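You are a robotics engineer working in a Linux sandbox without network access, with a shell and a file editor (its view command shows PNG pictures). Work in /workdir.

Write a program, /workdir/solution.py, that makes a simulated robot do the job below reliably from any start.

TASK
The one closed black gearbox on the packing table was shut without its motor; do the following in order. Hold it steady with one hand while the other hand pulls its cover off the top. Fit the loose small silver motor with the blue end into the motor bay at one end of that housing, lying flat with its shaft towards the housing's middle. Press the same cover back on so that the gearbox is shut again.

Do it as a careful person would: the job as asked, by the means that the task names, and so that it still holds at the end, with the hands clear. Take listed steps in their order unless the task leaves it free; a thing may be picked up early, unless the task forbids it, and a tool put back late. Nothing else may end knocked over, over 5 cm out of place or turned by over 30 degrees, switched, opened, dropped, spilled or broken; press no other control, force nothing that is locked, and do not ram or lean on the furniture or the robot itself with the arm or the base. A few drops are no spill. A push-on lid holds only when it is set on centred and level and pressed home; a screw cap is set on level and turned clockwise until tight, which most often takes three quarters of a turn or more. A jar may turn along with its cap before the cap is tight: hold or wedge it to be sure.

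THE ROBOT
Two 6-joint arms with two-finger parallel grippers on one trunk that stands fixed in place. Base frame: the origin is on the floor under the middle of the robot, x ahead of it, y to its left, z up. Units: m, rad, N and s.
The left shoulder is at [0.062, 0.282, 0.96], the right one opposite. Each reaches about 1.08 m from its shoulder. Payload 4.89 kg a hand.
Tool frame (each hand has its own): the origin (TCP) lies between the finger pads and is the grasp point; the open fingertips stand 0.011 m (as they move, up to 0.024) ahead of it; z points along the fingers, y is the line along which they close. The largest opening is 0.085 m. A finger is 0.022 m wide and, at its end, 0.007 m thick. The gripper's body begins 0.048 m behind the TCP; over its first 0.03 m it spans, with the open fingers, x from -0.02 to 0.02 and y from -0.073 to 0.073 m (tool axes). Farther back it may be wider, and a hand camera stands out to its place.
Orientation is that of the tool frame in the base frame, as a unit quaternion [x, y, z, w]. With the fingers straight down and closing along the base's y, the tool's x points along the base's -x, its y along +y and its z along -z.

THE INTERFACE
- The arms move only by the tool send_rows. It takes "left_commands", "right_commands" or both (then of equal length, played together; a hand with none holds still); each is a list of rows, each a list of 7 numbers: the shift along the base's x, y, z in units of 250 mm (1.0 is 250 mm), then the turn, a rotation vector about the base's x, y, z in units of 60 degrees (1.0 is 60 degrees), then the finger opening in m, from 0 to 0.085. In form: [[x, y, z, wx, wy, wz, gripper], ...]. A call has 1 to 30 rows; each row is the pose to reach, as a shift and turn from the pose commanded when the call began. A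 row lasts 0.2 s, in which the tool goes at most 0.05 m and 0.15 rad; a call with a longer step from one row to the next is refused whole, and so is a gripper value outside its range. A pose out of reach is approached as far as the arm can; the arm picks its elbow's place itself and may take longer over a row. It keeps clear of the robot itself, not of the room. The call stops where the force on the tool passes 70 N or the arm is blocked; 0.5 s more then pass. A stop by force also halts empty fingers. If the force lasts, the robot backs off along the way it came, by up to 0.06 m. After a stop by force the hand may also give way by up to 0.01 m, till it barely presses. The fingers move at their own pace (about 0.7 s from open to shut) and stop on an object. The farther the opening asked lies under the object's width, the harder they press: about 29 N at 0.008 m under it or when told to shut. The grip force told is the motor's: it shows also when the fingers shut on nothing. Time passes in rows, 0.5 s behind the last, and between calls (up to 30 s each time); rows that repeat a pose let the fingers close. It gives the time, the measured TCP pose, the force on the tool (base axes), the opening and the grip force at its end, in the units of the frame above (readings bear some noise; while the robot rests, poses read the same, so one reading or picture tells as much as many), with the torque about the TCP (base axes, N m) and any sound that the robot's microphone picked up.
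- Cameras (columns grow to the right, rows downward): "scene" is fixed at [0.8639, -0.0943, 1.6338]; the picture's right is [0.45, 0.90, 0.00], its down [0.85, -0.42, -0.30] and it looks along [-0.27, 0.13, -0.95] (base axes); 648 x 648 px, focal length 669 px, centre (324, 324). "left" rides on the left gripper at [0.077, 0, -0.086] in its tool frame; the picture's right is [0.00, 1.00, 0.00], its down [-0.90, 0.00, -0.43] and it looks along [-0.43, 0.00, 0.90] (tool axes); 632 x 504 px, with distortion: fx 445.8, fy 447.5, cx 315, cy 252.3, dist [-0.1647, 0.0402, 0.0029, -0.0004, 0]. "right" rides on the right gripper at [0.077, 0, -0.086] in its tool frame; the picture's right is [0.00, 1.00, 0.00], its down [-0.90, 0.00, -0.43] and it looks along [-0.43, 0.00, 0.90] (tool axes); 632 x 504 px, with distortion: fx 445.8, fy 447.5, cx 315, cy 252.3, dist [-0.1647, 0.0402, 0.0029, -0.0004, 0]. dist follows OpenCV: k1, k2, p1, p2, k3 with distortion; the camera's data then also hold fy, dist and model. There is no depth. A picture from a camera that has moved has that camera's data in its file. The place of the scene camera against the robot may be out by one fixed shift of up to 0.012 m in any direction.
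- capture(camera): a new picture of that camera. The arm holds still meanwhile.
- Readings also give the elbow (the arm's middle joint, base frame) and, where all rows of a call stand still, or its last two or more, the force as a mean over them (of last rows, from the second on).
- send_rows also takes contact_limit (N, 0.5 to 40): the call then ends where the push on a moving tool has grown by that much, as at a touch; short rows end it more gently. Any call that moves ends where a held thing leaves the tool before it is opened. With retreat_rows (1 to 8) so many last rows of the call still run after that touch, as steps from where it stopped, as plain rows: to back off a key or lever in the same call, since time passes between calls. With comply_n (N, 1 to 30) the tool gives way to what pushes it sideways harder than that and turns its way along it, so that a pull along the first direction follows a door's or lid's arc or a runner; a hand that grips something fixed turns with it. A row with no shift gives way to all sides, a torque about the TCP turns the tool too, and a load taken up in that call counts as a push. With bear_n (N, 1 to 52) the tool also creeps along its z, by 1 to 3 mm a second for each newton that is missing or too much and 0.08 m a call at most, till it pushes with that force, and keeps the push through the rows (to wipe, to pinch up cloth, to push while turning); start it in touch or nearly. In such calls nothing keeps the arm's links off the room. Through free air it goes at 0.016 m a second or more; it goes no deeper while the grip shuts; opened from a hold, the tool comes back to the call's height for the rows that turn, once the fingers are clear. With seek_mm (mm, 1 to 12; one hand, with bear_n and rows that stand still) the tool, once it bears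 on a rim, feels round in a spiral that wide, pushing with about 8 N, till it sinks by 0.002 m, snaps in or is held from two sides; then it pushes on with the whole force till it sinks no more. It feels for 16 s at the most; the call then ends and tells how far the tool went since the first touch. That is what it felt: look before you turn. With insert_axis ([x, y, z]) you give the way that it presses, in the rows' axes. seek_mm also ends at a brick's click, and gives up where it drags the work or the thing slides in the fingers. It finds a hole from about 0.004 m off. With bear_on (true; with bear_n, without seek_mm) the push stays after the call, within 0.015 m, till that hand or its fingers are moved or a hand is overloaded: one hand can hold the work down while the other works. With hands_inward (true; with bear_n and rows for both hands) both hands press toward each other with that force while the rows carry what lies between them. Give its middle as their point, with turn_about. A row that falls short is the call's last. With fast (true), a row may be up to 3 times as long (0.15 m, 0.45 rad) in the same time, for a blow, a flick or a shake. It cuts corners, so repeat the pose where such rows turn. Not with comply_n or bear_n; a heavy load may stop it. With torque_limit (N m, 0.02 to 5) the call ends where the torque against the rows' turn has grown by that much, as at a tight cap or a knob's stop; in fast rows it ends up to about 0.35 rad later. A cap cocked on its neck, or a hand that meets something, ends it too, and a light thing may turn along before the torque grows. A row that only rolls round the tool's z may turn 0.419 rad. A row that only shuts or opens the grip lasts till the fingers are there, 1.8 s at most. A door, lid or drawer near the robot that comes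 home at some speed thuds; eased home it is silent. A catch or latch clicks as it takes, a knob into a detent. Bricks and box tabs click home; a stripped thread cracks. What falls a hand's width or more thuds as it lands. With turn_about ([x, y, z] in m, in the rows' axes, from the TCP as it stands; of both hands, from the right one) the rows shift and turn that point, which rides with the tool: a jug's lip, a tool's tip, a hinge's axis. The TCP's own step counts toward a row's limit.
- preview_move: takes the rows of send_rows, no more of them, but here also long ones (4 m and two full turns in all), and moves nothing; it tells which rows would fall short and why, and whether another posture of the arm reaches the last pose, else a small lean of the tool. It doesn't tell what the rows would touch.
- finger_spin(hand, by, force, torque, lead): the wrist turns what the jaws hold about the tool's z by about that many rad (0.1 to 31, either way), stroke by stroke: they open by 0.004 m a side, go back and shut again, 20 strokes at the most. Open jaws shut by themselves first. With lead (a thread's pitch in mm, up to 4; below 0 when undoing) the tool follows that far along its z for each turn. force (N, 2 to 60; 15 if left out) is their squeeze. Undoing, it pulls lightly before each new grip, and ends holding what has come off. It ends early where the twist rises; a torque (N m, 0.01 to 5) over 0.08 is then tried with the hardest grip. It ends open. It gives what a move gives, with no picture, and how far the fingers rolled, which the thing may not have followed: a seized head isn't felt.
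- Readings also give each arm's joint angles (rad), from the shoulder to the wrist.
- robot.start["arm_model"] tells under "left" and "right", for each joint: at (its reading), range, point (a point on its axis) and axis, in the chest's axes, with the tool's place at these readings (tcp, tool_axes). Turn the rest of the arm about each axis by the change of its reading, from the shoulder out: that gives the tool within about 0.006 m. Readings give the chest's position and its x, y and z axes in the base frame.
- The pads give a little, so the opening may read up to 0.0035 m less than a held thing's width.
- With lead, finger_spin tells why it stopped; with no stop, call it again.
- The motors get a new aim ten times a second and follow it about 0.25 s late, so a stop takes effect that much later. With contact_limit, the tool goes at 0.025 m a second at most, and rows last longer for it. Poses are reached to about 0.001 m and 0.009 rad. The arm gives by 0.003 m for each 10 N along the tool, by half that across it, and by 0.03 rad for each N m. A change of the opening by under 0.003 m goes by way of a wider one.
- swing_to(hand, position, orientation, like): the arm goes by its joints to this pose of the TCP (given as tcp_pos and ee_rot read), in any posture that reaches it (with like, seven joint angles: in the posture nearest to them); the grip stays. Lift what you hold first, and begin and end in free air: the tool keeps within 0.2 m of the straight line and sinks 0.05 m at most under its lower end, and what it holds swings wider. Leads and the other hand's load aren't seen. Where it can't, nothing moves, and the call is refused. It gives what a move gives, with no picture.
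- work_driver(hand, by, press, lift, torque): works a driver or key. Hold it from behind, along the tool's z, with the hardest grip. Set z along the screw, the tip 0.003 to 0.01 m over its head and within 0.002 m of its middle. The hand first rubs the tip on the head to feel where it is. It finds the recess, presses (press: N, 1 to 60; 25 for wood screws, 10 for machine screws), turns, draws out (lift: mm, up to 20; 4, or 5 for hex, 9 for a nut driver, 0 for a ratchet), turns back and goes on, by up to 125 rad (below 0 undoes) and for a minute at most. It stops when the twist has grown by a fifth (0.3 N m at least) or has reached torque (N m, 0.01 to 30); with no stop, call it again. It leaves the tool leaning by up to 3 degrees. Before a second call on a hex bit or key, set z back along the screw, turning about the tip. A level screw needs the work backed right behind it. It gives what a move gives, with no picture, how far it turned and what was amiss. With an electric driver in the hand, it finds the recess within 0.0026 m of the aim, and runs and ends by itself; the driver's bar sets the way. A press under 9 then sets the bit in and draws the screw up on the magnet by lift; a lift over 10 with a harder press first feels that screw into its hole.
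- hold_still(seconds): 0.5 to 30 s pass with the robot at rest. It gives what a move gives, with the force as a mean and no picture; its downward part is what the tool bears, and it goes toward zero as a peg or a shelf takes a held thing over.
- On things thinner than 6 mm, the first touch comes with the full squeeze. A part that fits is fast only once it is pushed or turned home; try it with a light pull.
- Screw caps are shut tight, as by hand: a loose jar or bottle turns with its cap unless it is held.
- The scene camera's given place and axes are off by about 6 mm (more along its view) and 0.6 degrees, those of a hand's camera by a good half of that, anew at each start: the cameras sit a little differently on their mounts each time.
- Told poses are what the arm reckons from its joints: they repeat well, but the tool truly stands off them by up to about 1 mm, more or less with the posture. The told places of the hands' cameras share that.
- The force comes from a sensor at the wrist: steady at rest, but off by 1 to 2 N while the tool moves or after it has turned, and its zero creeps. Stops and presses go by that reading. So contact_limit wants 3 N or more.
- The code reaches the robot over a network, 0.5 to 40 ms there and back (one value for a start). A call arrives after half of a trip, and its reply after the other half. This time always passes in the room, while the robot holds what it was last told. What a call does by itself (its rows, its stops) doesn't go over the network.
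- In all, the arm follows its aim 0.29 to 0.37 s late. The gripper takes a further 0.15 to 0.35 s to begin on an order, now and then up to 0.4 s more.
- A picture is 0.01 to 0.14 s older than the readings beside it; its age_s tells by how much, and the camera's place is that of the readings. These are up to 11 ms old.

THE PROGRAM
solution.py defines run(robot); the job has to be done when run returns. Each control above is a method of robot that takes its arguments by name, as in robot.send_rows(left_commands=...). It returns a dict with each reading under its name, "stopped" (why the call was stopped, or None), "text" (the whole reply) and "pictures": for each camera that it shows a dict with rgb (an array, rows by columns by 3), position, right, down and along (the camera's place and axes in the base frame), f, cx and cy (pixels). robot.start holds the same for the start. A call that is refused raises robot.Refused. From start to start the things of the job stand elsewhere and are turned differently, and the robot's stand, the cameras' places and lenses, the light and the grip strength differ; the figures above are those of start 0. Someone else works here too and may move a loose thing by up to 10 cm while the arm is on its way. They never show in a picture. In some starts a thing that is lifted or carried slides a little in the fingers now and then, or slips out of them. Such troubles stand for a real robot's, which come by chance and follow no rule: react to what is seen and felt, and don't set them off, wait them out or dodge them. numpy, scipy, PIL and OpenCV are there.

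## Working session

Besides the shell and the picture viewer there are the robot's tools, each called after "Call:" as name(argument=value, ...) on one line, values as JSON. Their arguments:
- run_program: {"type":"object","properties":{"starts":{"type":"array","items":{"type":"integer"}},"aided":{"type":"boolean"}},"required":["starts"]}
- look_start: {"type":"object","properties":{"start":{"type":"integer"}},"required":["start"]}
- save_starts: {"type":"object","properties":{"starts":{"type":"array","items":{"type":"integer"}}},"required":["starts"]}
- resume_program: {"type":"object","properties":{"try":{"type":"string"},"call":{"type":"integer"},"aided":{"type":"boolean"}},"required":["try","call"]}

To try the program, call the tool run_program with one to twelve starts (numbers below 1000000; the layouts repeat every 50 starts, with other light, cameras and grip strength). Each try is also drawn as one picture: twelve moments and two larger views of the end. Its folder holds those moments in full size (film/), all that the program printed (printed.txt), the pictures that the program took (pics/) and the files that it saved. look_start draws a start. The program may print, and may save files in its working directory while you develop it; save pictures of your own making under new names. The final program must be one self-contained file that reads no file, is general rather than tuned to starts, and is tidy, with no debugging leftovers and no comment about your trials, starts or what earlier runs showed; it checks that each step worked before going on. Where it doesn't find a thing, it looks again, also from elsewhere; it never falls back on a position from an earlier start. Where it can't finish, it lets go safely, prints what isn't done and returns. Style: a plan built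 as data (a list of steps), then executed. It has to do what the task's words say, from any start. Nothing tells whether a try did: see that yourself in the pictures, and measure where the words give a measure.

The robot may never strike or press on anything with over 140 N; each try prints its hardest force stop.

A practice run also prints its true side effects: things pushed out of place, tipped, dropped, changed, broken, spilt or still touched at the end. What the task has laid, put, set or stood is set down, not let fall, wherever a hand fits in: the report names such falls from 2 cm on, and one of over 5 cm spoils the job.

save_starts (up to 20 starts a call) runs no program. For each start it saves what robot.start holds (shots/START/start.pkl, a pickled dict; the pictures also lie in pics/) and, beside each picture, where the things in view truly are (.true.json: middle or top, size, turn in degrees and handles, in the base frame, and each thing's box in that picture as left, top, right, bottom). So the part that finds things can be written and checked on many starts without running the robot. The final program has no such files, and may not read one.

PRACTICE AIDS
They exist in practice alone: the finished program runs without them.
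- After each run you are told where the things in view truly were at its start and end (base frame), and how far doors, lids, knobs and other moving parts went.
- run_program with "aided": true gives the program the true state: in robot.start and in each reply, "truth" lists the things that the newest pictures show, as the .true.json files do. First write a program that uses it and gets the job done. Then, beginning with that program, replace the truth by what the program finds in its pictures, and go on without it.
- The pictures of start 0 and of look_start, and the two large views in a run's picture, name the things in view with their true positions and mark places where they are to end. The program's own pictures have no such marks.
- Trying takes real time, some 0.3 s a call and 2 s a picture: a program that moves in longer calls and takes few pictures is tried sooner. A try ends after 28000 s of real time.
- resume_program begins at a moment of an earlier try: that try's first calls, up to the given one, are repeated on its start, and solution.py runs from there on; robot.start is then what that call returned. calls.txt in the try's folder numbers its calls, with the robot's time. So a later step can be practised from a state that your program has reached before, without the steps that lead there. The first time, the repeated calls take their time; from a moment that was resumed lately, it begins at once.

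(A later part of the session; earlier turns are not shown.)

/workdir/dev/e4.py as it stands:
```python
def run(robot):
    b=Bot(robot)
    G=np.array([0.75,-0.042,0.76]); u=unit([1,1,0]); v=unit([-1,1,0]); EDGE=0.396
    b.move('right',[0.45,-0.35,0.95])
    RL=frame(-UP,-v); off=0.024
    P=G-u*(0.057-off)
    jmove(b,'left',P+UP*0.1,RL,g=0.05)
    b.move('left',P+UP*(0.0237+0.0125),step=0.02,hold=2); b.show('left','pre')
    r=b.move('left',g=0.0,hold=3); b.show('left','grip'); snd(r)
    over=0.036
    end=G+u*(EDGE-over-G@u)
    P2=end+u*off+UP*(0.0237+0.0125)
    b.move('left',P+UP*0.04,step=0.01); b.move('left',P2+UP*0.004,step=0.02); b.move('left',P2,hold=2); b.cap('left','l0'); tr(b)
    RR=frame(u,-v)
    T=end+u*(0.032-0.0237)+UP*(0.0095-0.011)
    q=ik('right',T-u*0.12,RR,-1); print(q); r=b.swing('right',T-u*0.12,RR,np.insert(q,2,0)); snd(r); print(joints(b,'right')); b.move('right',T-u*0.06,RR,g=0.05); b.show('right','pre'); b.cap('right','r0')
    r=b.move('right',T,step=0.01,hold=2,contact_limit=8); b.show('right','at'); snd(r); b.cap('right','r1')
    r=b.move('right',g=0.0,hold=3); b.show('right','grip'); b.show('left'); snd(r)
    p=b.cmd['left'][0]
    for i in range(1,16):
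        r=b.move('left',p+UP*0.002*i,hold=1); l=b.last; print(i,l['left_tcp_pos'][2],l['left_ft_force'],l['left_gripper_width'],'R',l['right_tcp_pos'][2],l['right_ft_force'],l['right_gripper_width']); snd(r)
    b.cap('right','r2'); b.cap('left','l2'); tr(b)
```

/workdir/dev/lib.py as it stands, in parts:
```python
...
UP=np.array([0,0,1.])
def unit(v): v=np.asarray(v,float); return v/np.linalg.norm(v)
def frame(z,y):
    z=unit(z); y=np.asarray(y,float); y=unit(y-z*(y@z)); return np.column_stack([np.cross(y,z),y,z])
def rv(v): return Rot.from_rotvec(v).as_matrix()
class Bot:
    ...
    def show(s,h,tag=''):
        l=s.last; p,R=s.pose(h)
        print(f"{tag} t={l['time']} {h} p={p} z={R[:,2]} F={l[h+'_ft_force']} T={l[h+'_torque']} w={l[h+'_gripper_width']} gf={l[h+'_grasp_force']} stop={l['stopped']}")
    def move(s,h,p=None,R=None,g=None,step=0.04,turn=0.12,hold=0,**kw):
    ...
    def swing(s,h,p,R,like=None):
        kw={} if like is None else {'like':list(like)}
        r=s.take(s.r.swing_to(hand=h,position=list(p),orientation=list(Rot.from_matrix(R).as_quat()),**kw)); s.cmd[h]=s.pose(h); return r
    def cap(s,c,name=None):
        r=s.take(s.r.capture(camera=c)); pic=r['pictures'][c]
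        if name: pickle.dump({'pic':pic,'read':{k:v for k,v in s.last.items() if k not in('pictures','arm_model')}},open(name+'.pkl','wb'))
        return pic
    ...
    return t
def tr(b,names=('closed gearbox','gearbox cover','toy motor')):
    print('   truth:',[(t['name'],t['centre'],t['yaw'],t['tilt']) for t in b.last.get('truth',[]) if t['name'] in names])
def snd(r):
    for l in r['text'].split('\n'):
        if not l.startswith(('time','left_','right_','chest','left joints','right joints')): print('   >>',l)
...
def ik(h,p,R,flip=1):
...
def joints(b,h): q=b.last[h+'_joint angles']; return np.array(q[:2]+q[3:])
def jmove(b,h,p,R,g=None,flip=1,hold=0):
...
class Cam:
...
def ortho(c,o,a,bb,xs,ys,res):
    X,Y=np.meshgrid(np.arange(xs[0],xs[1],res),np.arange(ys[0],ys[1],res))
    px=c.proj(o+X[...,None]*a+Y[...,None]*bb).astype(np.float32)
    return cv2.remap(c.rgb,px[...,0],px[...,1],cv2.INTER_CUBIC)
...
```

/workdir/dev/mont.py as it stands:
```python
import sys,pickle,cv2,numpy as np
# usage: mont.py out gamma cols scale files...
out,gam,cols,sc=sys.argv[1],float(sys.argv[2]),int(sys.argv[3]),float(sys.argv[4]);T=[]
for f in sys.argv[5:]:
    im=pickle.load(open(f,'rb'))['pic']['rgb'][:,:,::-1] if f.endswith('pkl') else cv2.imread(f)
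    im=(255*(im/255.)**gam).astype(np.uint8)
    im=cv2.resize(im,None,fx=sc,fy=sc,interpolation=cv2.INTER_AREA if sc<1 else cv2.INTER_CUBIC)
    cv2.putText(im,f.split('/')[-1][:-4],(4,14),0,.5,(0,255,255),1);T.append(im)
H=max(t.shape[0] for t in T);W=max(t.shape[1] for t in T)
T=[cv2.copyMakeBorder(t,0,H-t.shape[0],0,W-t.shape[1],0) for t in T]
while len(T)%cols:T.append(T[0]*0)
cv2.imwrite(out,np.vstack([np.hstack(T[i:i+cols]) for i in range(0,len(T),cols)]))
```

View /workdir/pics/m.png

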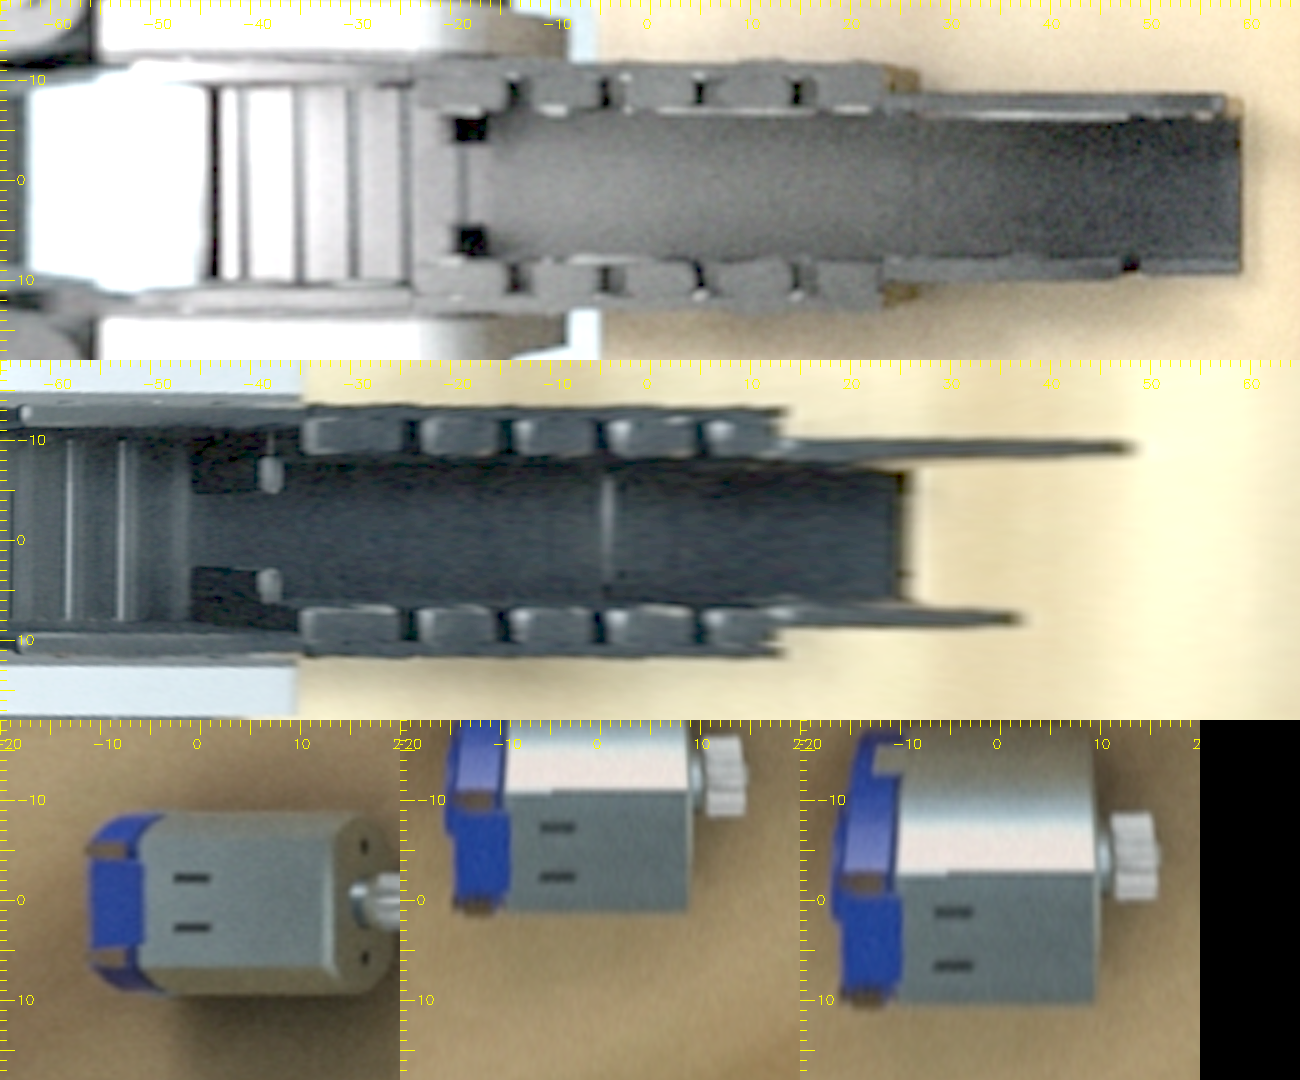

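```bash
cd /workdir/dev; python3 - <<'E'
from lib import *
import json
u=unit([1,1,0]);v=unit([-1,1,0])
T=[]
for s in [1,6,15,28,29,30]:
    st=pickle.load(open(f'../shots/{s}/start.pkl','rb'))
    c=Cam(st['pictures']['scene'])
    xs=(0.0,1.3);ys=(-1.0,-0.2);res=0.0025
    im=ortho(c,UP*0.76,-v,-u,xs,ys,res)[:,:,::-1].copy()
    for a in np.arange(0,1.3,.1): cv2.line(im,(int(a/res),0),(int(a/res),8),(0,255,255)); cv2.putText(im,'%.1f'%-a,(int(a/res)-12,20),0,.35,(0,255,255))
    for a in np.arange(-1,-.2,.1): i=int(round((a+1)/res));cv2.line(im,(0,i),(8,i),(0,255,255)); cv2.putText(im,'%.1f'%-a,(10,i+4),0,.35,(0,255,255))
    cv2.putText(im,str(s),(480,310),0,.7,(0,0,255),2);T.append(im)
cv2.imwrite('../pics/m.png',np.vstack([np.hstack(T[:3]),np.hstack(T[3:])]))
for s in range(40):
    th={}
    for c in ['left','right','scene']:
        for x in json.load(open(f'../shots/{s}/pics/000_{c}.true.json'))['things']: th[x['name']]=x
    g=np.array(th['closed gearbox']['centre']);m=np.array(th['toy motor']['centre'])
    d=[x for n,x in th.items() if 'left spares' in n]; hd=np.array(d[0]['handles'][0]) if d else np.full(3,np.nan)
    st=pickle.load(open(f'../shots/{s}/start.pkl','rb'))
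    rb=np.array([0.06,-0.42])
    print(s,'cab %.2f %.2f'%(hd@u,hd@v),'G %.2f %.2f r%.2f'%(g@u,g@v,np.linalg.norm(g[:2]-rb)),'M %.2f %.2f r%.2f yaw%d gap %.3f'%(m@u,m@v,np.linalg.norm(m[:2]-rb),(th['toy motor']['yaw']-45+180)%360-180,(hd-m)@u),np.round(st['left_tcp_pos'],2),np.round(st['right_tcp_pos'],2))
E
```

```text
0 cab 0.73 -0.45 G 0.55 -0.50 r0.82 M 0.71 -0.57 r0.99 yaw83 gap 0.020 [0.66 0.29 1.08] [ 0.64 -0.27  0.99]
1 cab 0.68 -0.50 G 0.50 -0.56 r0.79 M 0.44 -0.46 r0.71 yaw60 gap 0.239 [0.63 0.2  0.98] [ 0.51 -0.22  1.04]
2 cab 0.68 -0.55 G 0.46 -0.65 r0.78 M 0.45 -0.47 r0.71 yaw37 gap 0.233 [0.55 0.11 1.07] [ 0.65 -0.34  0.99]
3 cab 0.68 -0.50 G 0.50 -0.69 r0.83 M 0.50 -0.57 r0.79 yaw152 gap 0.180 [0.6  0.21 1.03] [ 0.67 -0.39  1.  ]
4 cab 0.68 -0.50 G 0.50 -0.75 r0.86 M 0.52 -0.66 r0.84 yaw-71 gap 0.163 [0.54 0.13 1.02] [ 0.54 -0.42  0.99]
5 cab 0.73 -0.55 G 0.55 -0.79 r0.92 M 0.65 -0.64 r0.96 yaw-115 gap 0.078 [0.52 0.2  1.05] [ 0.61 -0.41  1.04]
6 cab 0.73 -0.45 G 0.55 -0.63 r0.86 M 0.47 -0.45 r0.73 yaw-37 gap 0.262 [0.64 0.25 1.05] [ 0.64 -0.25  1.01]
7 cab 0.73 -0.50 G 0.55 -0.57 r0.84 M 0.66 -0.34 r0.91 yaw130 gap 0.071 [0.72 0.33 1.  ] [ 0.58 -0.22  1.04]
8 cab 0.73 -0.55 G 0.55 -0.84 r0.95 M 0.52 -0.74 r0.87 yaw-146 gap 0.214 [0.64 0.08 1.01] [ 0.55 -0.4   1.08]
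9 cab 0.68 -0.50 G 0.50 -0.52 r0.78 M 0.58 -0.37 r0.83 yaw0 gap 0.103 [0.72 0.33 0.98] [ 0.54 -0.15  1.04]
10 cab 0.68 -0.50 G 0.50 -0.51 r0.77 M 0.54 -0.33 r0.80 yaw114 gap 0.137 [0.54 0.32 0.97] [ 0.64 -0.21  1.07]
11 cab 0.63 -0.50 G 0.45 -0.53 r0.73 M 0.60 -0.52 r0.87 yaw-174 gap 0.031 [0.56 0.22 1.07] [ 0.6  -0.27  0.97]
12 cab 0.73 -0.50 G 0.50 -0.60 r0.80 M 0.66 -0.64 r0.97 yaw-151 gap 0.066 [0.53 0.17 1.  ] [ 0.52 -0.22  1.01]
13 cab 0.73 -0.50 G 0.55 -0.78 r0.92 M 0.62 -0.61 r0.91 yaw-69 gap 0.111 [0.55 0.13 1.08] [ 0.6  -0.38  1.04]
14 cab 0.68 -0.50 G 0.50 -0.67 r0.83 M 0.48 -0.56 r0.76 yaw178 gap 0.205 [0.54 0.16 1.04] [ 0.67 -0.45  1.03]
15 cab 0.68 -0.50 G 0.50 -0.50 r0.77 M 0.61 -0.24 r0.87 yaw-175 gap 0.067 [0.6  0.29 1.04] [ 0.63 -0.25  1.08]
16 cab 0.73 -0.50 G 0.55 -0.50 r0.82 M 0.68 -0.50 r0.94 yaw-159 gap 0.054 [0.56 0.32 0.99] [ 0.55 -0.13  1.06]
17 cab 0.73 -0.50 G 0.50 -0.60 r0.80 M 0.63 -0.55 r0.91 yaw-44 gap 0.095 [0.63 0.24 1.03] [ 0.63 -0.28  1.03]
18 cab 0.68 -0.50 G 0.50 -0.56 r0.79 M 0.56 -0.62 r0.86 yaw-173 gap 0.125 [0.6  0.26 1.01] [ 0.52 -0.22  1.01]
19 cab 0.68 -0.55 G 0.50 -0.60 r0.80 M 0.44 -0.54 r0.72 yaw159 gap 0.243 [0.59 0.14 1.04] [ 0.62 -0.35  0.98]
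20 cab 0.73 -0.50 G 0.55 -0.67 r0.87 M 0.56 -0.45 r0.82 yaw69 gap 0.175 [0.61 0.17 1.06] [ 0.66 -0.31  1.01]
21 cab 0.63 -0.50 G 0.45 -0.69 r0.79 M 0.37 -0.52 r0.66 yaw-145 gap 0.256 [0.56 0.06 1.06] [ 0.6  -0.43  0.98]
22 cab 0.63 -0.55 G 0.45 -0.73 r0.81 M 0.59 -0.66 r0.90 yaw-90 gap 0.039 [0.56 0.08 1.05] [ 0.59 -0.33  0.98]
23 cab 0.73 -0.45 G 0.55 -0.71 r0.89 M 0.65 -0.66 r0.96 yaw176 gap 0.082 [0.54 0.16 1.06] [ 0.73 -0.34  0.99]
24 cab 0.68 -0.50 G 0.44 -0.60 r0.74 M 0.42 -0.49 r0.69 yaw41 gap 0.262 [0.71 0.26 1.  ] [ 0.5  -0.37  1.02]
25 cab 0.68 -0.50 G 0.50 -0.65 r0.82 M 0.54 -0.42 r0.80 yaw95 gap 0.139 [0.63 0.19 0.99] [ 0.59 -0.26  0.99]
26 cab 0.68 -0.50 G 0.50 -0.70 r0.84 M 0.55 -0.44 r0.82 yaw-14 gap 0.127 [0.53 0.18 1.08] [ 0.67 -0.34  1.05]
27 cab 0.63 -0.50 G 0.49 -0.60 r0.79 M 0.58 -0.56 r0.87 yaw41 gap 0.046 [0.54 0.16 1.07] [ 0.59 -0.3   1.02]
28 cab 0.73 -0.55 G 0.55 -0.75 r0.90 M 0.69 -0.82 r1.06 yaw-67 gap 0.042 [0.59 0.1  0.97] [ 0.56 -0.3   1.04]
29 cab 0.68 -0.45 G 0.50 -0.47 r0.77 M 0.52 -0.29 r0.78 yaw-18 gap 0.155 [0.61 0.35 1.04] [ 0.52 -0.22  1.03]
30 cab 0.63 -0.45 G 0.45 -0.63 r0.76 M 0.54 -0.62 r0.84 yaw137 gap 0.092 [0.53 0.18 1.07] [ 0.59 -0.37  1.07]
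31 cab 0.68 -0.45 G 0.50 -0.71 r0.84 M 0.46 -0.59 r0.76 yaw125 gap 0.218 [0.55 0.1  0.98] [ 0.59 -0.42  1.08]
32 cab 0.73 -0.50 G 0.55 -0.52 r0.83 M 0.62 -0.60 r0.91 yaw-131 gap 0.112 [0.56 0.26 1.07] [ 0.58 -0.31  1.01]
33 cab 0.63 -0.45 G 0.45 -0.66 r0.78 M 0.38 -0.57 r0.68 yaw-161 gap 0.245 [0.63 0.18 0.98] [ 0.59 -0.5   1.01]
34 cab 0.63 -0.55 G 0.45 -0.84 r0.87 M 0.55 -0.80 r0.93 yaw57 gap 0.080 [0.65 0.05 0.98] [ 0.48 -0.4   1.01]
35 cab 0.68 -0.45 G 0.50 -0.60 r0.80 M 0.55 -0.68 r0.88 yaw92 gap 0.127 [0.61 0.16 1.05] [ 0.62 -0.37  0.98]
36 cab 0.68 -0.45 G 0.50 -0.49 r0.77 M 0.55 -0.24 r0.81 yaw-171 gap 0.132 [0.57 0.28 1.05] [ 0.6  -0.24  1.05]
37 cab 0.73 -0.50 G 0.55 -0.67 r0.87 M 0.60 -0.45 r0.86 yaw-100 gap 0.130 [0.51 0.23 1.07] [ 0.53 -0.19  1.05]
38 cab 0.68 -0.50 G 0.50 -0.78 r0.88 M 0.60 -0.55 r0.88 yaw142 gap 0.076 [0.59 0.11 1.07] [ 0.61 -0.34  1.02]
39 cab 0.63 -0.45 G 0.45 -0.59 r0.75 M 0.42 -0.49 r0.69 yaw63 gap 0.214 [0.56 0.2  0.99] [ 0.5  -0.33  1.07]
```

View /workdir/pics/m.png

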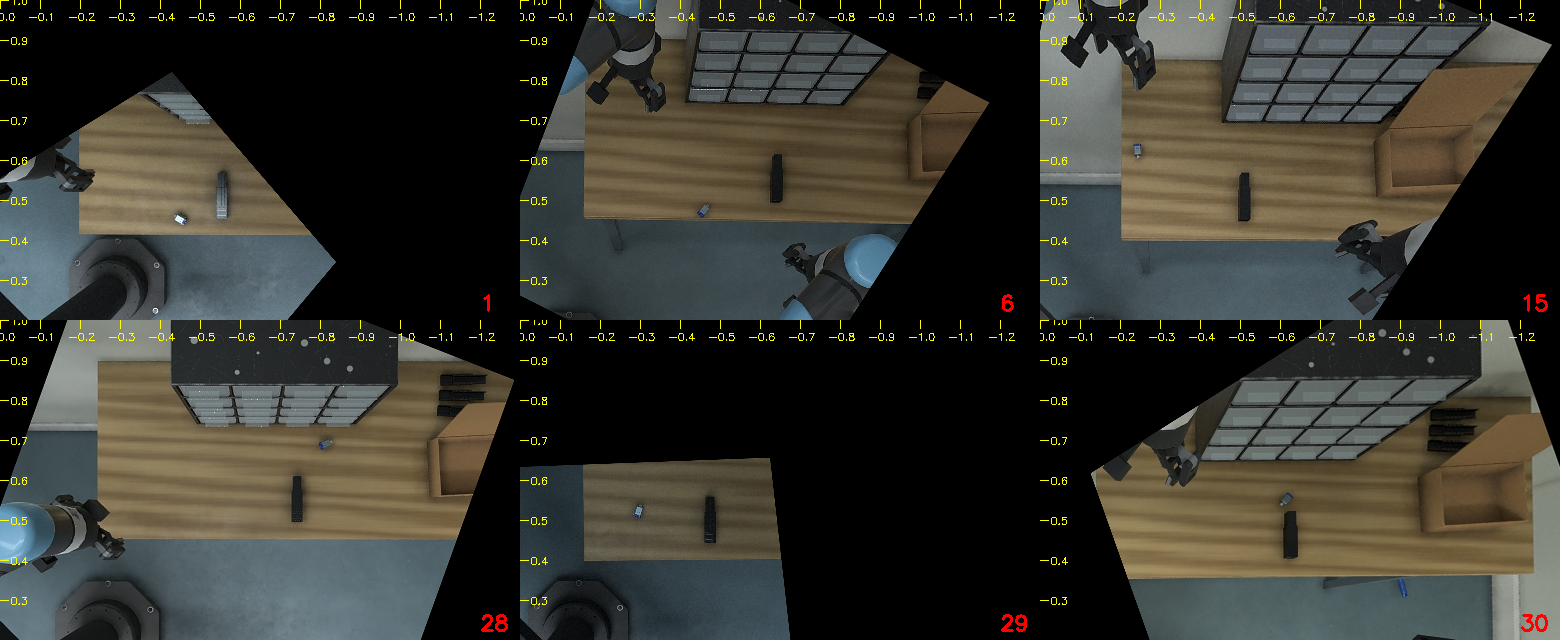

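```bash
cd /workdir/dev; cat > e6.py <<'E'
def run(robot):
    b=Bot(robot)
    T={t['name']:t for t in robot.start['truth']}
    G=np.array(T['closed gearbox']['centre']); G[2]=0.76; u=unit([1,1,0]); v=unit([-1,1,0]); VL=-0.15
    M=np.array(T['toy motor']['centre']); M[2]=0.76; a=np.radians(T['toy motor']['yaw']); m=np.array([np.cos(a),np.sin(a),0])
    end=u*0.585+v*(VL+0.037)+UP*0.76
    RV=frame(-v,u); Tv=end-v*(0.032-0.0237)+UP*(0.009-0.011)
    def qs(p,R):
        q=ik('left',p,R,-1)
        if abs(q[1]+q[2]-q[3]-np.pi/2)>1: q=ik('left',p,R,1)
        return q
    print(RV[:,0],qs(Tv,RV),qs(Tv+v*0.05,RV))
    R0=rv(UP*0.5)@RV; P0=Tv+v*0.05+UP*0.10+u*0.05; q=qs(P0,R0); print(q)
    r=b.swing('left',P0,R0,np.insert(q,2,0)); snd(r); print(joints(b,'left'))
    b.move('left',Tv+v*0.05+UP*0.1,RV,g=0.045); b.show('left'); print(joints(b,'left'))
    b.move('left',Tv+v*0.05,RV,hold=2); b.show('left'); print(joints(b,'left')); b.cap('left','v0')
    RR=frame(-UP,v)
    jmove(b,'right',G+UP*0.1,RR,g=0.05)
    b.move('right',G+UP*0.0267,step=0.02,hold=2); b.cap('right','r0'); b.move('right',g=0,hold=2); b.show('right','grip')
    b.move('right',G+UP*0.0467,step=0.01)
    RR=frame(-UP,-u); C=end-v*0.057
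    r=b.move('right',C+UP*0.0467,RR,step=0.03); snd(r); b.move('right',C+UP*0.0267,step=0.01,hold=2); b.show('right'); b.cap('right','r1'); b.cap('left','v1'); tr(b)
    r=b.move('left',Tv,step=0.01,hold=2,contact_limit=6); snd(r); b.show('left'); print(joints(b,'left'))
    b.move('left',g=0,hold=2); b.show('left'); print(joints(b,'left')); b.cap('left','v2')
    b.move('right',g=0.045,hold=2)
    P=end-v*0.02+UP*(0.0237+0.0125)
    b.move('right',C+UP*0.05); b.move('right',P+UP*0.015); b.move('right',P,hold=2); b.cap('right','r2'); b.move('right',g=0,hold=2); b.show('right')
    for i in range(1,6):
        r=b.move('right',P+UP*0.004*i,step=0.002); l=b.last; print(i,l['left_tcp_pos'],l['left_ft_force'],l['left_gripper_width'],'R',l['right_tcp_pos'][2],l['right_ft_force'],l['right_gripper_width']); snd(r)
    print(joints(b,'left')); b.cap('right','r3'); b.cap('left','v3'); tr(b)
    K=P-v*0.03+u*0.065
    b.move('right',K+UP*0.02); b.move('right',K-UP*0.006,step=0.01,hold=1); r=b.move('right',K-UP*0.015,step=0.001,contact_limit=4); b.show('right','park')
    b.move('right',g=0.045,hold=2); b.cap('right','r4'); b.move('right',K+UP*0.03); tr(b)
    RM=frame(-UP,np.cross(UP,m))
    jmove(b,'right',M+UP*0.06,RM,g=0.035); b.move('right',M+UP*(0.0238+0.0055)-m*0.002,step=0.02,hold=2); b.cap('right','m0'); b.move('right',g=0,hold=2); b.show('right','motor'); b.cap('right','m1'); tr(b)
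    b.move('right',b.cmd['right'][0]+UP*0.02,step=0.01)
    B=end-v*(0.096+0.002+0.0005)
    jmove(b,'right',B+UP*(0.0238+0.0255),RR); b.move('right',B+UP*(0.0238+0.015),step=0.005,hold=2); b.cap('right','m2'); b.cap('left','v4'); tr(b)
    r=b.move('right',B+UP*(0.0238+0.005),step=0.001,contact_limit=4); b.show('right','seat'); snd(r); b.cap('right','m3'); b.cap('left','v5'); tr(b)
E
cat lib.py e6.py > ../solution.py
```

```text
(no output)
```

Call:
run_program(starts=[29], aided=true)

```text
start 29: the program ran to its end; ended at 60 s after 48 calls; force stops 0; side effects: housing shut was pushed out of place; housing shut is still touched; motor shut is still touched; picture: runs/010_start29/film.png
truly, at the start (base frame, m): closed gearbox middle [0.684, 0.023, 0.765], turned 45.0 degrees; toy motor middle [0.576, 0.166, 0.768], turned 27.0 degrees; motor bay top [0.656, -0.004, 0.762], turned 45.0 degrees; bottom left spares cabinet drawer middle [0.861, 0.218, 0.789], slid to 0.0 (shut 0.0, open 0.125); gearbox cover middle [0.684, 0.023, 0.776], turned 45.0 degrees
truly, at the end (base frame, m): closed gearbox middle [0.533, 0.294, 0.766], turned 135.0 degrees; toy motor middle [0.561, 0.266, 0.774], turned 135.0 degrees; motor bay top [0.561, 0.267, 0.762], turned 135.0 degrees; gearbox cover middle [0.601, 0.318, 0.765], turned 135.0 degrees; second left spares cabinet drawer middle [0.861, 0.218, 0.935], slid to 0.0 (shut 0.0, open 0.125); top left spares cabinet drawer middle [0.861, 0.218, 1.008], slid to 0.0 (shut 0.0, open 0.125)
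truly, parts that move: bottom left spares cabinet drawer slides from 0 (shut) to 125 (open) mm: 0 at the start, 0 to 0 on the way, 0 at the end; second left spares cabinet drawer slides from 0 (shut) to 125 (open) mm: 0 at the start, 0 to 0 on the way, 0 at the end; second second spares cabinet drawer slides from 0 (shut) to 125 (open) mm: 0 at the start, 0 to 0 on the way, 0 at the end; top left spares cabinet drawer slides from 0 (shut) to 125 (open) mm: 0 at the start, 0 to 0 on the way, 0 at the end; top second spares cabinet drawer slides from 0 (shut) to 125 (open) mm: 0 at the start, 0 to 0 on the way, 0 at the end; bottom third spares cabinet drawer slides from 0 (shut) to 125 (open) mm: 0 at the start, 0 to 0 on the way, 0 at the end; top third spares cabinet drawer slides from 0 (shut) to 125 (open) mm: 0 at the start, 0 to 0 on the way, 0 at the end; bottom right spares cabinet drawer slides from 0 (shut) to 125 (open) mm: 0 at the start, 0 to 0 on the way, 0 at the end
471  1.674 -0.009  3.079]
 t=24.7 left p=[0.4998 0.3271 0.7585] z=[ 0.7124 -0.7017  0.    ] F=[0.4, 0.7, 0.8] T=[0.03, 0.12, -0.16] w=0.02 gf=41.8 stop=None
[-0.782  0.836  2.471  1.674 -0.009  3.079]
 t=31.2 right p=[0.5075 0.3199 0.7962] z=[-0.0018  0.0008 -1.    ] F=[1.2, 1.1, 0.2] T=[-0.27, 0.49, -0.04] w=0.02 gf=41.3 stop=None
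1 [0.4995, 0.3268, 0.7595] [0.6, -1.4, 6.9] 0.02 R 0.7974 [1.6, 3.3, -6.7] 0.02
2 [0.4991, 0.3275, 0.7606] [0.6, -1.7, 14.0] 0.02 R 0.7986 [1.7, 3.4, -14.6] 0.02
3 [0.4997, 0.3273, 0.7583] [0.2, 0.3, 0.4] 0.02 R 0.8087 [3.1, 1.5, 0.1] 0.02
   >> heard: pop
4 [0.4997, 0.3274, 0.7583] [0.0, -0.2, 0.6] 0.02 R 0.8127 [3.0, 2.1, -0.4] 0.02
5 [0.4997, 0.3274, 0.7583] [-0.1, -0.1, 1.0] 0.02 R 0.8166 [3.1, 2.6, -1.0] 0.02
[-0.784  0.836  2.471  1.672 -0.009  3.077]
   truth: [('closed gearbox', [0.533, 0.294, 0.766], 135.0, 0), ('toy motor', [0.576, 0.166, 0.768], 27.0, 0), ('gearbox cover', [0.534, 0.294, 0.796], 135.0, 0)]
park t=41.4 right p=[0.5751 0.3444 0.7849] z=[ 0. -0. -1.] F=[-0.5, 0.1, 0.6] T=[-0.04, -0.1, 0.01] w=0.02 gf=42.2 stop=stopped in row 9 (right hand): the force on the tool changed by as much as was asked; the commanded pose now lies on the row's line, as far along as the tool got
   truth: [('closed gearbox', [0.533, 0.294, 0.766], 135.0, 0), ('toy motor', [0.576, 0.166, 0.768], 27.0, 0), ('gearbox cover', [0.601, 0.318, 0.765], 135.0, 0)]
motor t=51.1 right p=[0.5735 0.1651 0.7889] z=[ 0.0015  0.0024 -1.    ] F=[-1.5, -1.3, -0.4] T=[0.17, -0.29, 0.02] w=0.0196 gf=42.0 stop=None
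   truth: [('closed gearbox', [0.533, 0.294, 0.766], 135.0, 0), ('toy motor', [0.576, 0.166, 0.768], 27.0, 0), ('gearbox cover', [0.601, 0.318, 0.765], 135.0, 0)]
   truth: [('closed gearbox', [0.533, 0.294, 0.766], 135.0, 0), ('toy motor', [0.561, 0.266, 0.777], 135.0, 0), ('gearbox cover', [0.601, 0.318, 0.765], 135.0, 0)]
seat t=59.5 right p=[0.5631 0.2643 0.7956] z=[-0.0008 -0.0018 -1.    ] F=[0.4, -0.4, -0.2] T=[0.03, 0.07, 0.0] w=0.0192 gf=41.8 stop=stopped in row 8 (right hand): the force on the tool changed by as much as was asked; the commanded pose now lies on the row's line, as far along as the tool got
   >> stopped in row 8 (right hand): the force on the tool changed by as much as was asked; the commanded pose now lies on the row's line, as far along as the tool got
   truth: [('closed gearbox', [0.533, 0.294, 0.766], 135.0, 0), ('toy motor', [0.561, 0.266, 0.774], 135.0, 0), ('gearbox cover', [0.601, 0.318, 0.765], 135.0, 0)]
```

```bash
cd /workdir/runs/010_start29; head -16 printed.txt | cut -c1-220;  python3 /workdir/dev/mont.py /workdir/pics/m.png 0.6 4 0.68 v0.pkl v1.pkl v2.pkl v3.pkl r2.pkl r3.pkl m0.pkl m1.pkl m2.pkl m3.pkl v5.pkl film/11*
```

```text
[ 0.  0. -1.] [-0.7831  0.8407  2.4824  1.7522 -0.0023  3.1416] [-0.9958  0.8608  2.5377  1.8277  0.2104  3.1416]
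[-0.9002  0.4094  2.7418  1.5804 -0.3852  3.1416]
[-0.918  0.374  2.724  1.449 -0.361  3.056]
 t=6.2 left p=[0.4648 0.3625 0.8583] z=[ 0.7114 -0.7025  0.0184] F=[0.3, -2.9, 3.7] T=[0.44, 0.39, 0.29] w=0.0451 gf=0.1 stop=None
[-0.995  0.45   2.576  1.365  0.204  3.054]
 t=7.8 left p=[0.4649 0.3633 0.7585] z=[ 0.7118 -0.7022  0.0197] F=[0.8, -3.2, 3.4] T=[0.39, 0.36, 0.28] w=0.0451 gf=0.0 stop=None
[-0.997  0.869  2.515  1.723  0.206  3.053]
grip t=14.2 right p=[0.6835 0.0234 0.7867] z=[ 0.0008 -0.0018 -1.    ] F=[0.8, 0.9, 0.4] T=[-0.12, 0.16, -0.01] w=0.0259 gf=42.0 stop=None
 t=20.0 right p=[0.5334 0.2938 0.7871] z=[-0.0018  0.0008 -1.    ] F=[3.1, 1.7, -0.5] T=[-0.23, 0.55, -0.02] w=0.0259 gf=42.1 stop=None
   truth: [('closed gearbox', [0.533, 0.294, 0.766], 135.0, 0), ('toy motor', [0.576, 0.166, 0.768], 27.0, 0), ('gearbox cover', [0.533, 0.294, 0.776], 135.0, 0)]
 t=23.1 left p=[0.4999 0.3271 0.7585] z=[ 0.7124 -0.7017  0.    ] F=[0.3, -0.6, 0.6] T=[0.06, 0.08, 0.03] w=0.0451 gf=0.1 stop=None
[-0.782  0.836  2.471  1.674 -0.009  3.079]
 t=24.7 left p=[0.4998 0.3271 0.7585] z=[ 0.7124 -0.7017  0.    ] F=[0.4, 0.7, 0.8] T=[0.03, 0.12, -0.16] w=0.02 gf=41.8 stop=None
[-0.782  0.836  2.471  1.674 -0.009  3.079]
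 t=31.2 right p=[0.5075 0.3199 0.7962] z=[-0.0018  0.0008 -1.    ] F=[1.2, 1.1, 0.2] T=[-0.27, 0.49, -0.04] w=0.02 gf=41.3 stop=None
1 [0.4995, 0.3268, 0.7595] [0.6, -1.4, 6.9] 0.02 R 0.7974 [1.6, 3.3, -6.7] 0.02
```

View /workdir/pics/m.png

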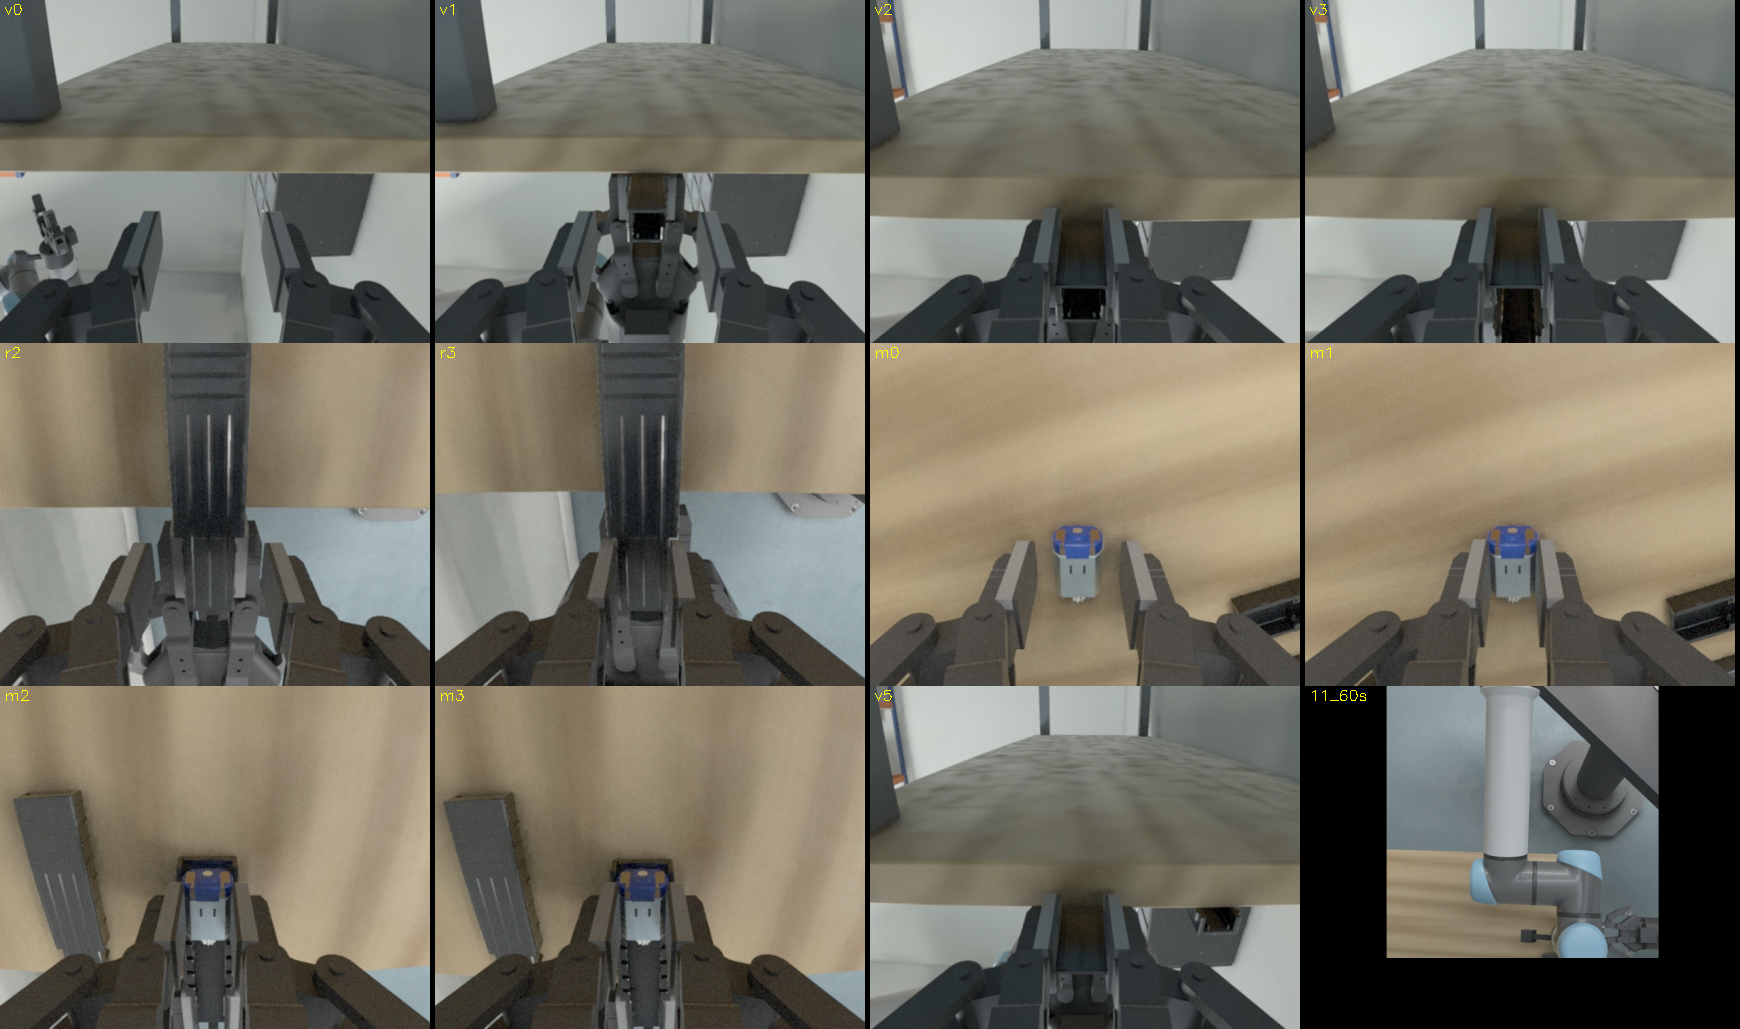

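```bash
cd /workdir/dev; cat > e7.py <<'E'
def press(b,P,top,n,tag):
    for i in range(n):
        r=b.move('right',P+UP*(top-0.001*i),hold=1); l=b.last; print(tag,'%.4f'%(top-0.001*i),'%.4f'%(l['right_tcp_pos'][2]-0.76),l['right_ft_force'],l['left_ft_force']); snd(r)
def run(robot):
    b=Bot(robot); b.grip={'left':0,'right':0}
    u=unit([1,1,0]); v=unit([-1,1,0]); VL=-0.15; end=u*0.585+v*(VL+0.037)+UP*0.76
    RR=frame(-UP,-u); p=b.cmd['right'][0]
    r=b.move('right',p+UP*0.0005,RR,g=0.03,hold=2); snd(r); b.cap('right','a0'); tr(b)
    b.move('right',p+UP*0.015); b.move('right',g=0.004,hold=2)
    B=end-v*0.0985
    press(b,B,0.043,9,'motor'); b.cap('right','a1'); tr(b)
    b.move('right',B+UP*0.07,g=0.05); b.cap('right','a2'); tr(b)
    K=end-v*0.087+u*0.065
    b.move('right',K+UP*0.06); b.move('right',K+UP*(0.0237+0.0015),step=0.01,hold=2); b.cap('right','c0'); b.move('right',g=0,hold=2); b.cap('right','c1')
    b.move('right',K+UP*0.05,step=0.01); C=end-v*0.057
    b.move('right',C+UP*0.05); b.move('right',C+UP*0.042,step=0.01,hold=1); b.cap('right','c2'); tr(b)
    press(b,C,0.040,14,'cover'); b.cap('right','c3'); tr(b)
E
cat lib.py e7.py > ../solution.py
```

```text
(no output)
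```

Call:
resume_program(try="runs/010_start29", call=48, aided=true)

```text
start 29: the program ran to its end; ended at 98 s after 40 calls; force stops 0; side effects: housing shut was pushed out of place; housing shut is still touched; housing shut/cap is still touched; picture: runs/011_start29/film.png
truly, at the start (base frame, m): closed gearbox middle [0.684, 0.023, 0.765], turned 45.0 degrees; toy motor middle [0.576, 0.166, 0.768], turned 27.0 degrees; motor bay top [0.656, -0.004, 0.762], turned 45.0 degrees; bottom left spares cabinet drawer middle [0.861, 0.218, 0.789], slid to 0.0 (shut 0.0, open 0.125); gearbox cover middle [0.684, 0.023, 0.776], turned 45.0 degrees
truly, at the end (base frame, m): closed gearbox middle [0.533, 0.294, 0.765], turned 135.0 degrees; toy motor middle [0.56, 0.267, 0.77], turned 135.0 degrees; motor bay top [0.561, 0.267, 0.762], turned 135.0 degrees; gearbox cover middle [0.533, 0.294, 0.776], turned 135.0 degrees; second left spares cabinet drawer middle [0.861, 0.218, 0.935], slid to 0.0 (shut 0.0, open 0.125); top left spares cabinet drawer middle [0.861, 0.218, 1.008], slid to 0.0 (shut 0.0, open 0.125)
truly, parts that move: bottom left spares cabinet drawer slides from 0 (shut) to 125 (open) mm: 0 at the start, 0 to 0 on the way, 0 at the end; bottom second spares cabinet drawer slides from 0 (shut) to 125 (open) mm: 0 at the start, 0 to 0 on the way, 0 at the end; bottom third spares cabinet drawer slides from 0 (shut) to 125 (open) mm: 0 at the start, 0 to 0 on the way, 0 at the end; bottom right spares cabinet drawer slides from 0 (shut) to 125 (open) mm: 0 at the start, 0 to 0 on the way, 0 at the end; second left spares cabinet drawer slides from 0 (shut) to 125 (open) mm: 0 at the start, 0 to 0 on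 the way, 0 at the end; top left spares cabinet drawer slides from 0 (shut) to 125 (open) mm: 0 at the start, 0 to 0 on the way, 0 at the end
   truth: [('closed gearbox', [0.533, 0.294, 0.766], 135.0, 0), ('toy motor', [0.561, 0.266, 0.771], 135.0, 5), ('gearbox cover', [0.601, 0.318, 0.765], 135.0, 0)]
motor 0.0430 0.0437 [0.7, -0.3, 0.8] [-1.3, 0.3, -1.2]
motor 0.0420 0.0435 [0.0, 0.1, 2.8] [-0.6, 0.5, -0.2]
motor 0.0410 0.0435 [0.1, -0.2, 2.4] [-0.1, 0.3, -0.1]
motor 0.0400 0.0434 [-0.9, -1.3, 6.9] [0.1, 0.3, -0.6]
motor 0.0390 0.0434 [1.2, -2.2, 7.0] [-0.2, 0.1, -0.2]
motor 0.0380 0.0434 [1.4, -0.4, 8.5] [-0.5, 0.2, -0.5]
motor 0.0370 0.0433 [-0.3, -2.4, 10.4] [0.1, 0.7, -1.0]
motor 0.0360 0.0433 [1.6, -1.2, 12.5] [0.3, 0.6, -1.9]
motor 0.0350 0.0432 [0.2, -0.7, 14.0] [-0.3, 1.0, -2.4]
   truth: [('closed gearbox', [0.533, 0.294, 0.765], 135.0, 0), ('toy motor', [0.561, 0.266, 0.77], 135.0, 5), ('gearbox cover', [0.601, 0.318, 0.765], 135.0, 0)]
   truth: [('closed gearbox', [0.533, 0.294, 0.766], 135.0, 0), ('toy motor', [0.56, 0.266, 0.771], 135.0, 5), ('gearbox cover', [0.601, 0.318, 0.765], 135.0, 0)]
   truth: [('closed gearbox', [0.533, 0.294, 0.766], 135.0, 0), ('toy motor', [0.561, 0.266, 0.771], 135.0, 5), ('gearbox cover', [0.533, 0.293, 0.781], 135.0, 0)]
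cover 0.0400 0.0400 [1.0, -0.1, 0.2] [-0.1, -0.3, 0.1]
cover 0.0390 0.0388 [0.5, -0.5, -0.3] [-0.5, -0.6, 0.2]
cover 0.0380 0.0383 [1.2, -0.5, 0.0] [0.0, -0.6, -0.2]
cover 0.0370 0.0381 [1.0, -0.3, 1.8] [0.5, -1.2, 0.1]
cover 0.0360 0.0380 [0.7, -0.5, 4.0] [1.0, -1.2, -0.9]
cover 0.0350 0.0378 [-1.0, 0.6, 5.0] [1.1, -1.1, -1.5]
cover 0.0340 0.0367 [-0.9, -0.1, 5.7] [1.6, -0.8, -1.9]
   >> heard: snap
cover 0.0330 0.0367 [-0.9, 0.4, 5.8] [1.8, -0.7, -1.5]
cover 0.0320 0.0367 [-1.9, 0.3, 9.4] [3.0, -1.6, -2.1]
cover 0.0310 0.0366 [-1.2, -1.1, 10.7] [2.3, -0.9, -1.7]
cover 0.0300 0.0366 [-0.6, 1.1, 12.4] [1.9, -0.3, -2.5]
cover 0.0290 0.0366 [-1.7, -2.8, 14.4] [2.1, 0.6, -3.2]
cover 0.0280 0.0366 [-1.8, -2.2, 14.7] [1.9, 1.6, -3.2]
cover 0.0270 0.0366 [-0.1, -1.4, 14.9] [1.0, 2.5, -1.4]
   truth: [('closed gearbox', [0.533, 0.294, 0.765], 135.0, 0), ('toy motor', [0.56, 0.267, 0.77], 135.0, 5), ('gearbox cover', [0.533, 0.294, 0.776], 135.0, 0)]
```

```bash
cd /workdir/runs/011_start29; python3 -c "
import pickle,cv2,numpy as np
def L(f,x0,y0,x1,y1,s,g=0.5):
    im=pickle.load(open(f,'rb'))['pic']['rgb'][:,:,::-1]
    im=im[y0:y1,x0:x1]
    return cv2.resize((255*np.clip(im/200.,0,1)**g).astype(np.uint8),None,fx=s,fy=s,interpolation=cv2.INTER_CUBIC)
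cv2.imwrite('/workdir/pics/m.png',np.hstack([L('../010_start29/m3.pkl',240,235,370,405,3),L('a0.pkl',240,235,370,405,3),L('a2.pkl',240,180,370,350,3)]))
"
```

```text
(no output)
```

View /workdir/pics/m.png

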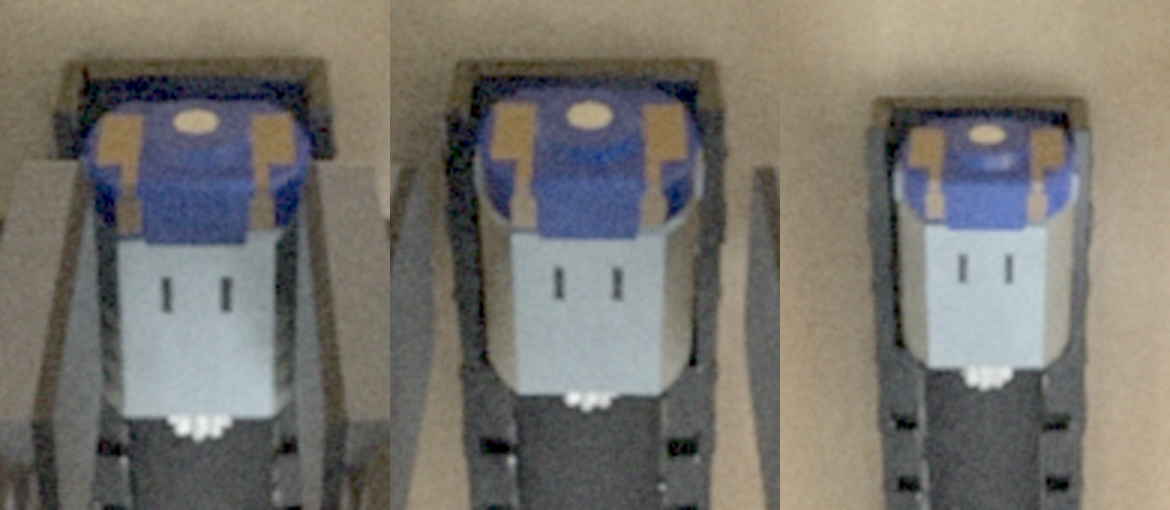

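```bash
cd /workdir/dev; cat > e8.py <<'E'
def run(robot):
    b=Bot(robot); b.grip={'left':0,'right':0}
    u=unit([1,1,0]); v=unit([-1,1,0]); VL=-0.15; end=u*0.585+v*(VL+0.037)+UP*0.76
    RR=frame(-UP,-u); B=end-v*0.0985
    for off in (0.5,1.0,1.5,2.0,2.5,3.0,3.5,4.0,5.0):
        P=B+v*off/1000
        b.move('right',P+UP*0.043,RR,step=0.005,hold=1); b.move('right',P+UP*0.036,step=0.003,hold=2); l=b.last
        print(off,'real off %.2f'%((l['right_tcp_pos']-B)@v*1000),'z %.4f'%l['right_tcp_pos'][2],l['right_ft_force'],l['right_gripper_width'])
        r=b.move('right',g=0.03,hold=2); snd(r); b.cap('right','a%02d'%(off*10)); tr(b,('toy motor',))
        b.move('right',P+UP*0.0355,g=0.0,hold=2); b.move('right',P+UP*0.043,step=0.003)
E
cat lib.py e8.py > ../solution.py
```

```text
(no output)
```

Call:
resume_program(try="runs/010_start29", call=48, aided=true)

```text
start 29: the program ran to its end; ended at 131 s after 54 calls; force stops 0; side effects: housing shut was pushed out of place; housing shut is still touched; motor shut is still touched; picture: runs/012_start29/film.png
truly, at the start (base frame, m): closed gearbox middle [0.684, 0.023, 0.765], turned 45.0 degrees; toy motor middle [0.576, 0.166, 0.768], turned 27.0 degrees; motor bay top [0.656, -0.004, 0.762], turned 45.0 degrees; bottom left spares cabinet drawer middle [0.861, 0.218, 0.789], slid to 0.0 (shut 0.0, open 0.125); gearbox cover middle [0.684, 0.023, 0.776], turned 45.0 degrees
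truly, at the end (base frame, m): closed gearbox middle [0.533, 0.295, 0.766], turned 135.0 degrees; toy motor middle [0.559, 0.268, 0.775], turned 135.0 degrees; motor bay top [0.56, 0.268, 0.762], turned 135.0 degrees; gearbox cover middle [0.601, 0.318, 0.765], turned 135.0 degrees; second left spares cabinet drawer middle [0.861, 0.218, 0.935], slid to 0.0 (shut 0.0, open 0.125); top left spares cabinet drawer middle [0.861, 0.218, 1.008], slid to 0.0 (shut 0.0, open 0.125)
truly, parts that move: bottom left spares cabinet drawer slides from 0 (shut) to 125 (open) mm: 0 at the start, 0 to 0 on the way, 0 at the end; second left spares cabinet drawer slides from 0 (shut) to 125 (open) mm: 0 at the start, 0 to 0 on the way, 0 at the end; top left spares cabinet drawer slides from 0 (shut) to 125 (open) mm: 0 at the start, 0 to 0 on the way, 0 at the end
0.5 real off 1.14 z 0.7960 [0.5, 0.0, -0.7] 0.0192
   truth: [('toy motor', [0.561, 0.267, 0.77], 134.0, 0)]
1.0 real off 1.07 z 0.8012 [-0.1, -2.5, 8.9] 0.0
   truth: [('toy motor', [0.561, 0.267, 0.77], 136.0, 0)]
1.5 real off 1.28 z 0.8012 [-0.8, -1.5, 7.7] 0.0
   truth: [('toy motor', [0.561, 0.267, 0.77], 135.0, 0)]
2.0 real off 1.56 z 0.8011 [-0.4, -2.5, 8.1] 0.0
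   truth: [('toy motor', [0.56, 0.267, 0.77], 138.0, 0)]
2.5 real off 2.62 z 0.8011 [-0.8, -1.4, 8.7] 0.0
   truth: [('toy motor', [0.561, 0.267, 0.77], 136.0, 0)]
3.0 real off 3.40 z 0.8012 [-0.6, -2.2, 9.0] 0.0
   truth: [('toy motor', [0.562, 0.269, 0.77], 136.0, 0)]
3.5 real off 3.61 z 0.8011 [0.3, -1.7, 7.6] 0.0
   truth: [('toy motor', [0.56, 0.268, 0.77], 136.0, 0)]
4.0 real off 3.96 z 0.8011 [0.4, -0.1, 9.7] 0.0
   truth: [('toy motor', [0.561, 0.268, 0.77], 137.0, 0)]
5.0 real off 4.74 z 0.8012 [-0.1, -2.1, 7.8] 0.0
   truth: [('toy motor', [0.56, 0.267, 0.77], 135.0, 0)]
```

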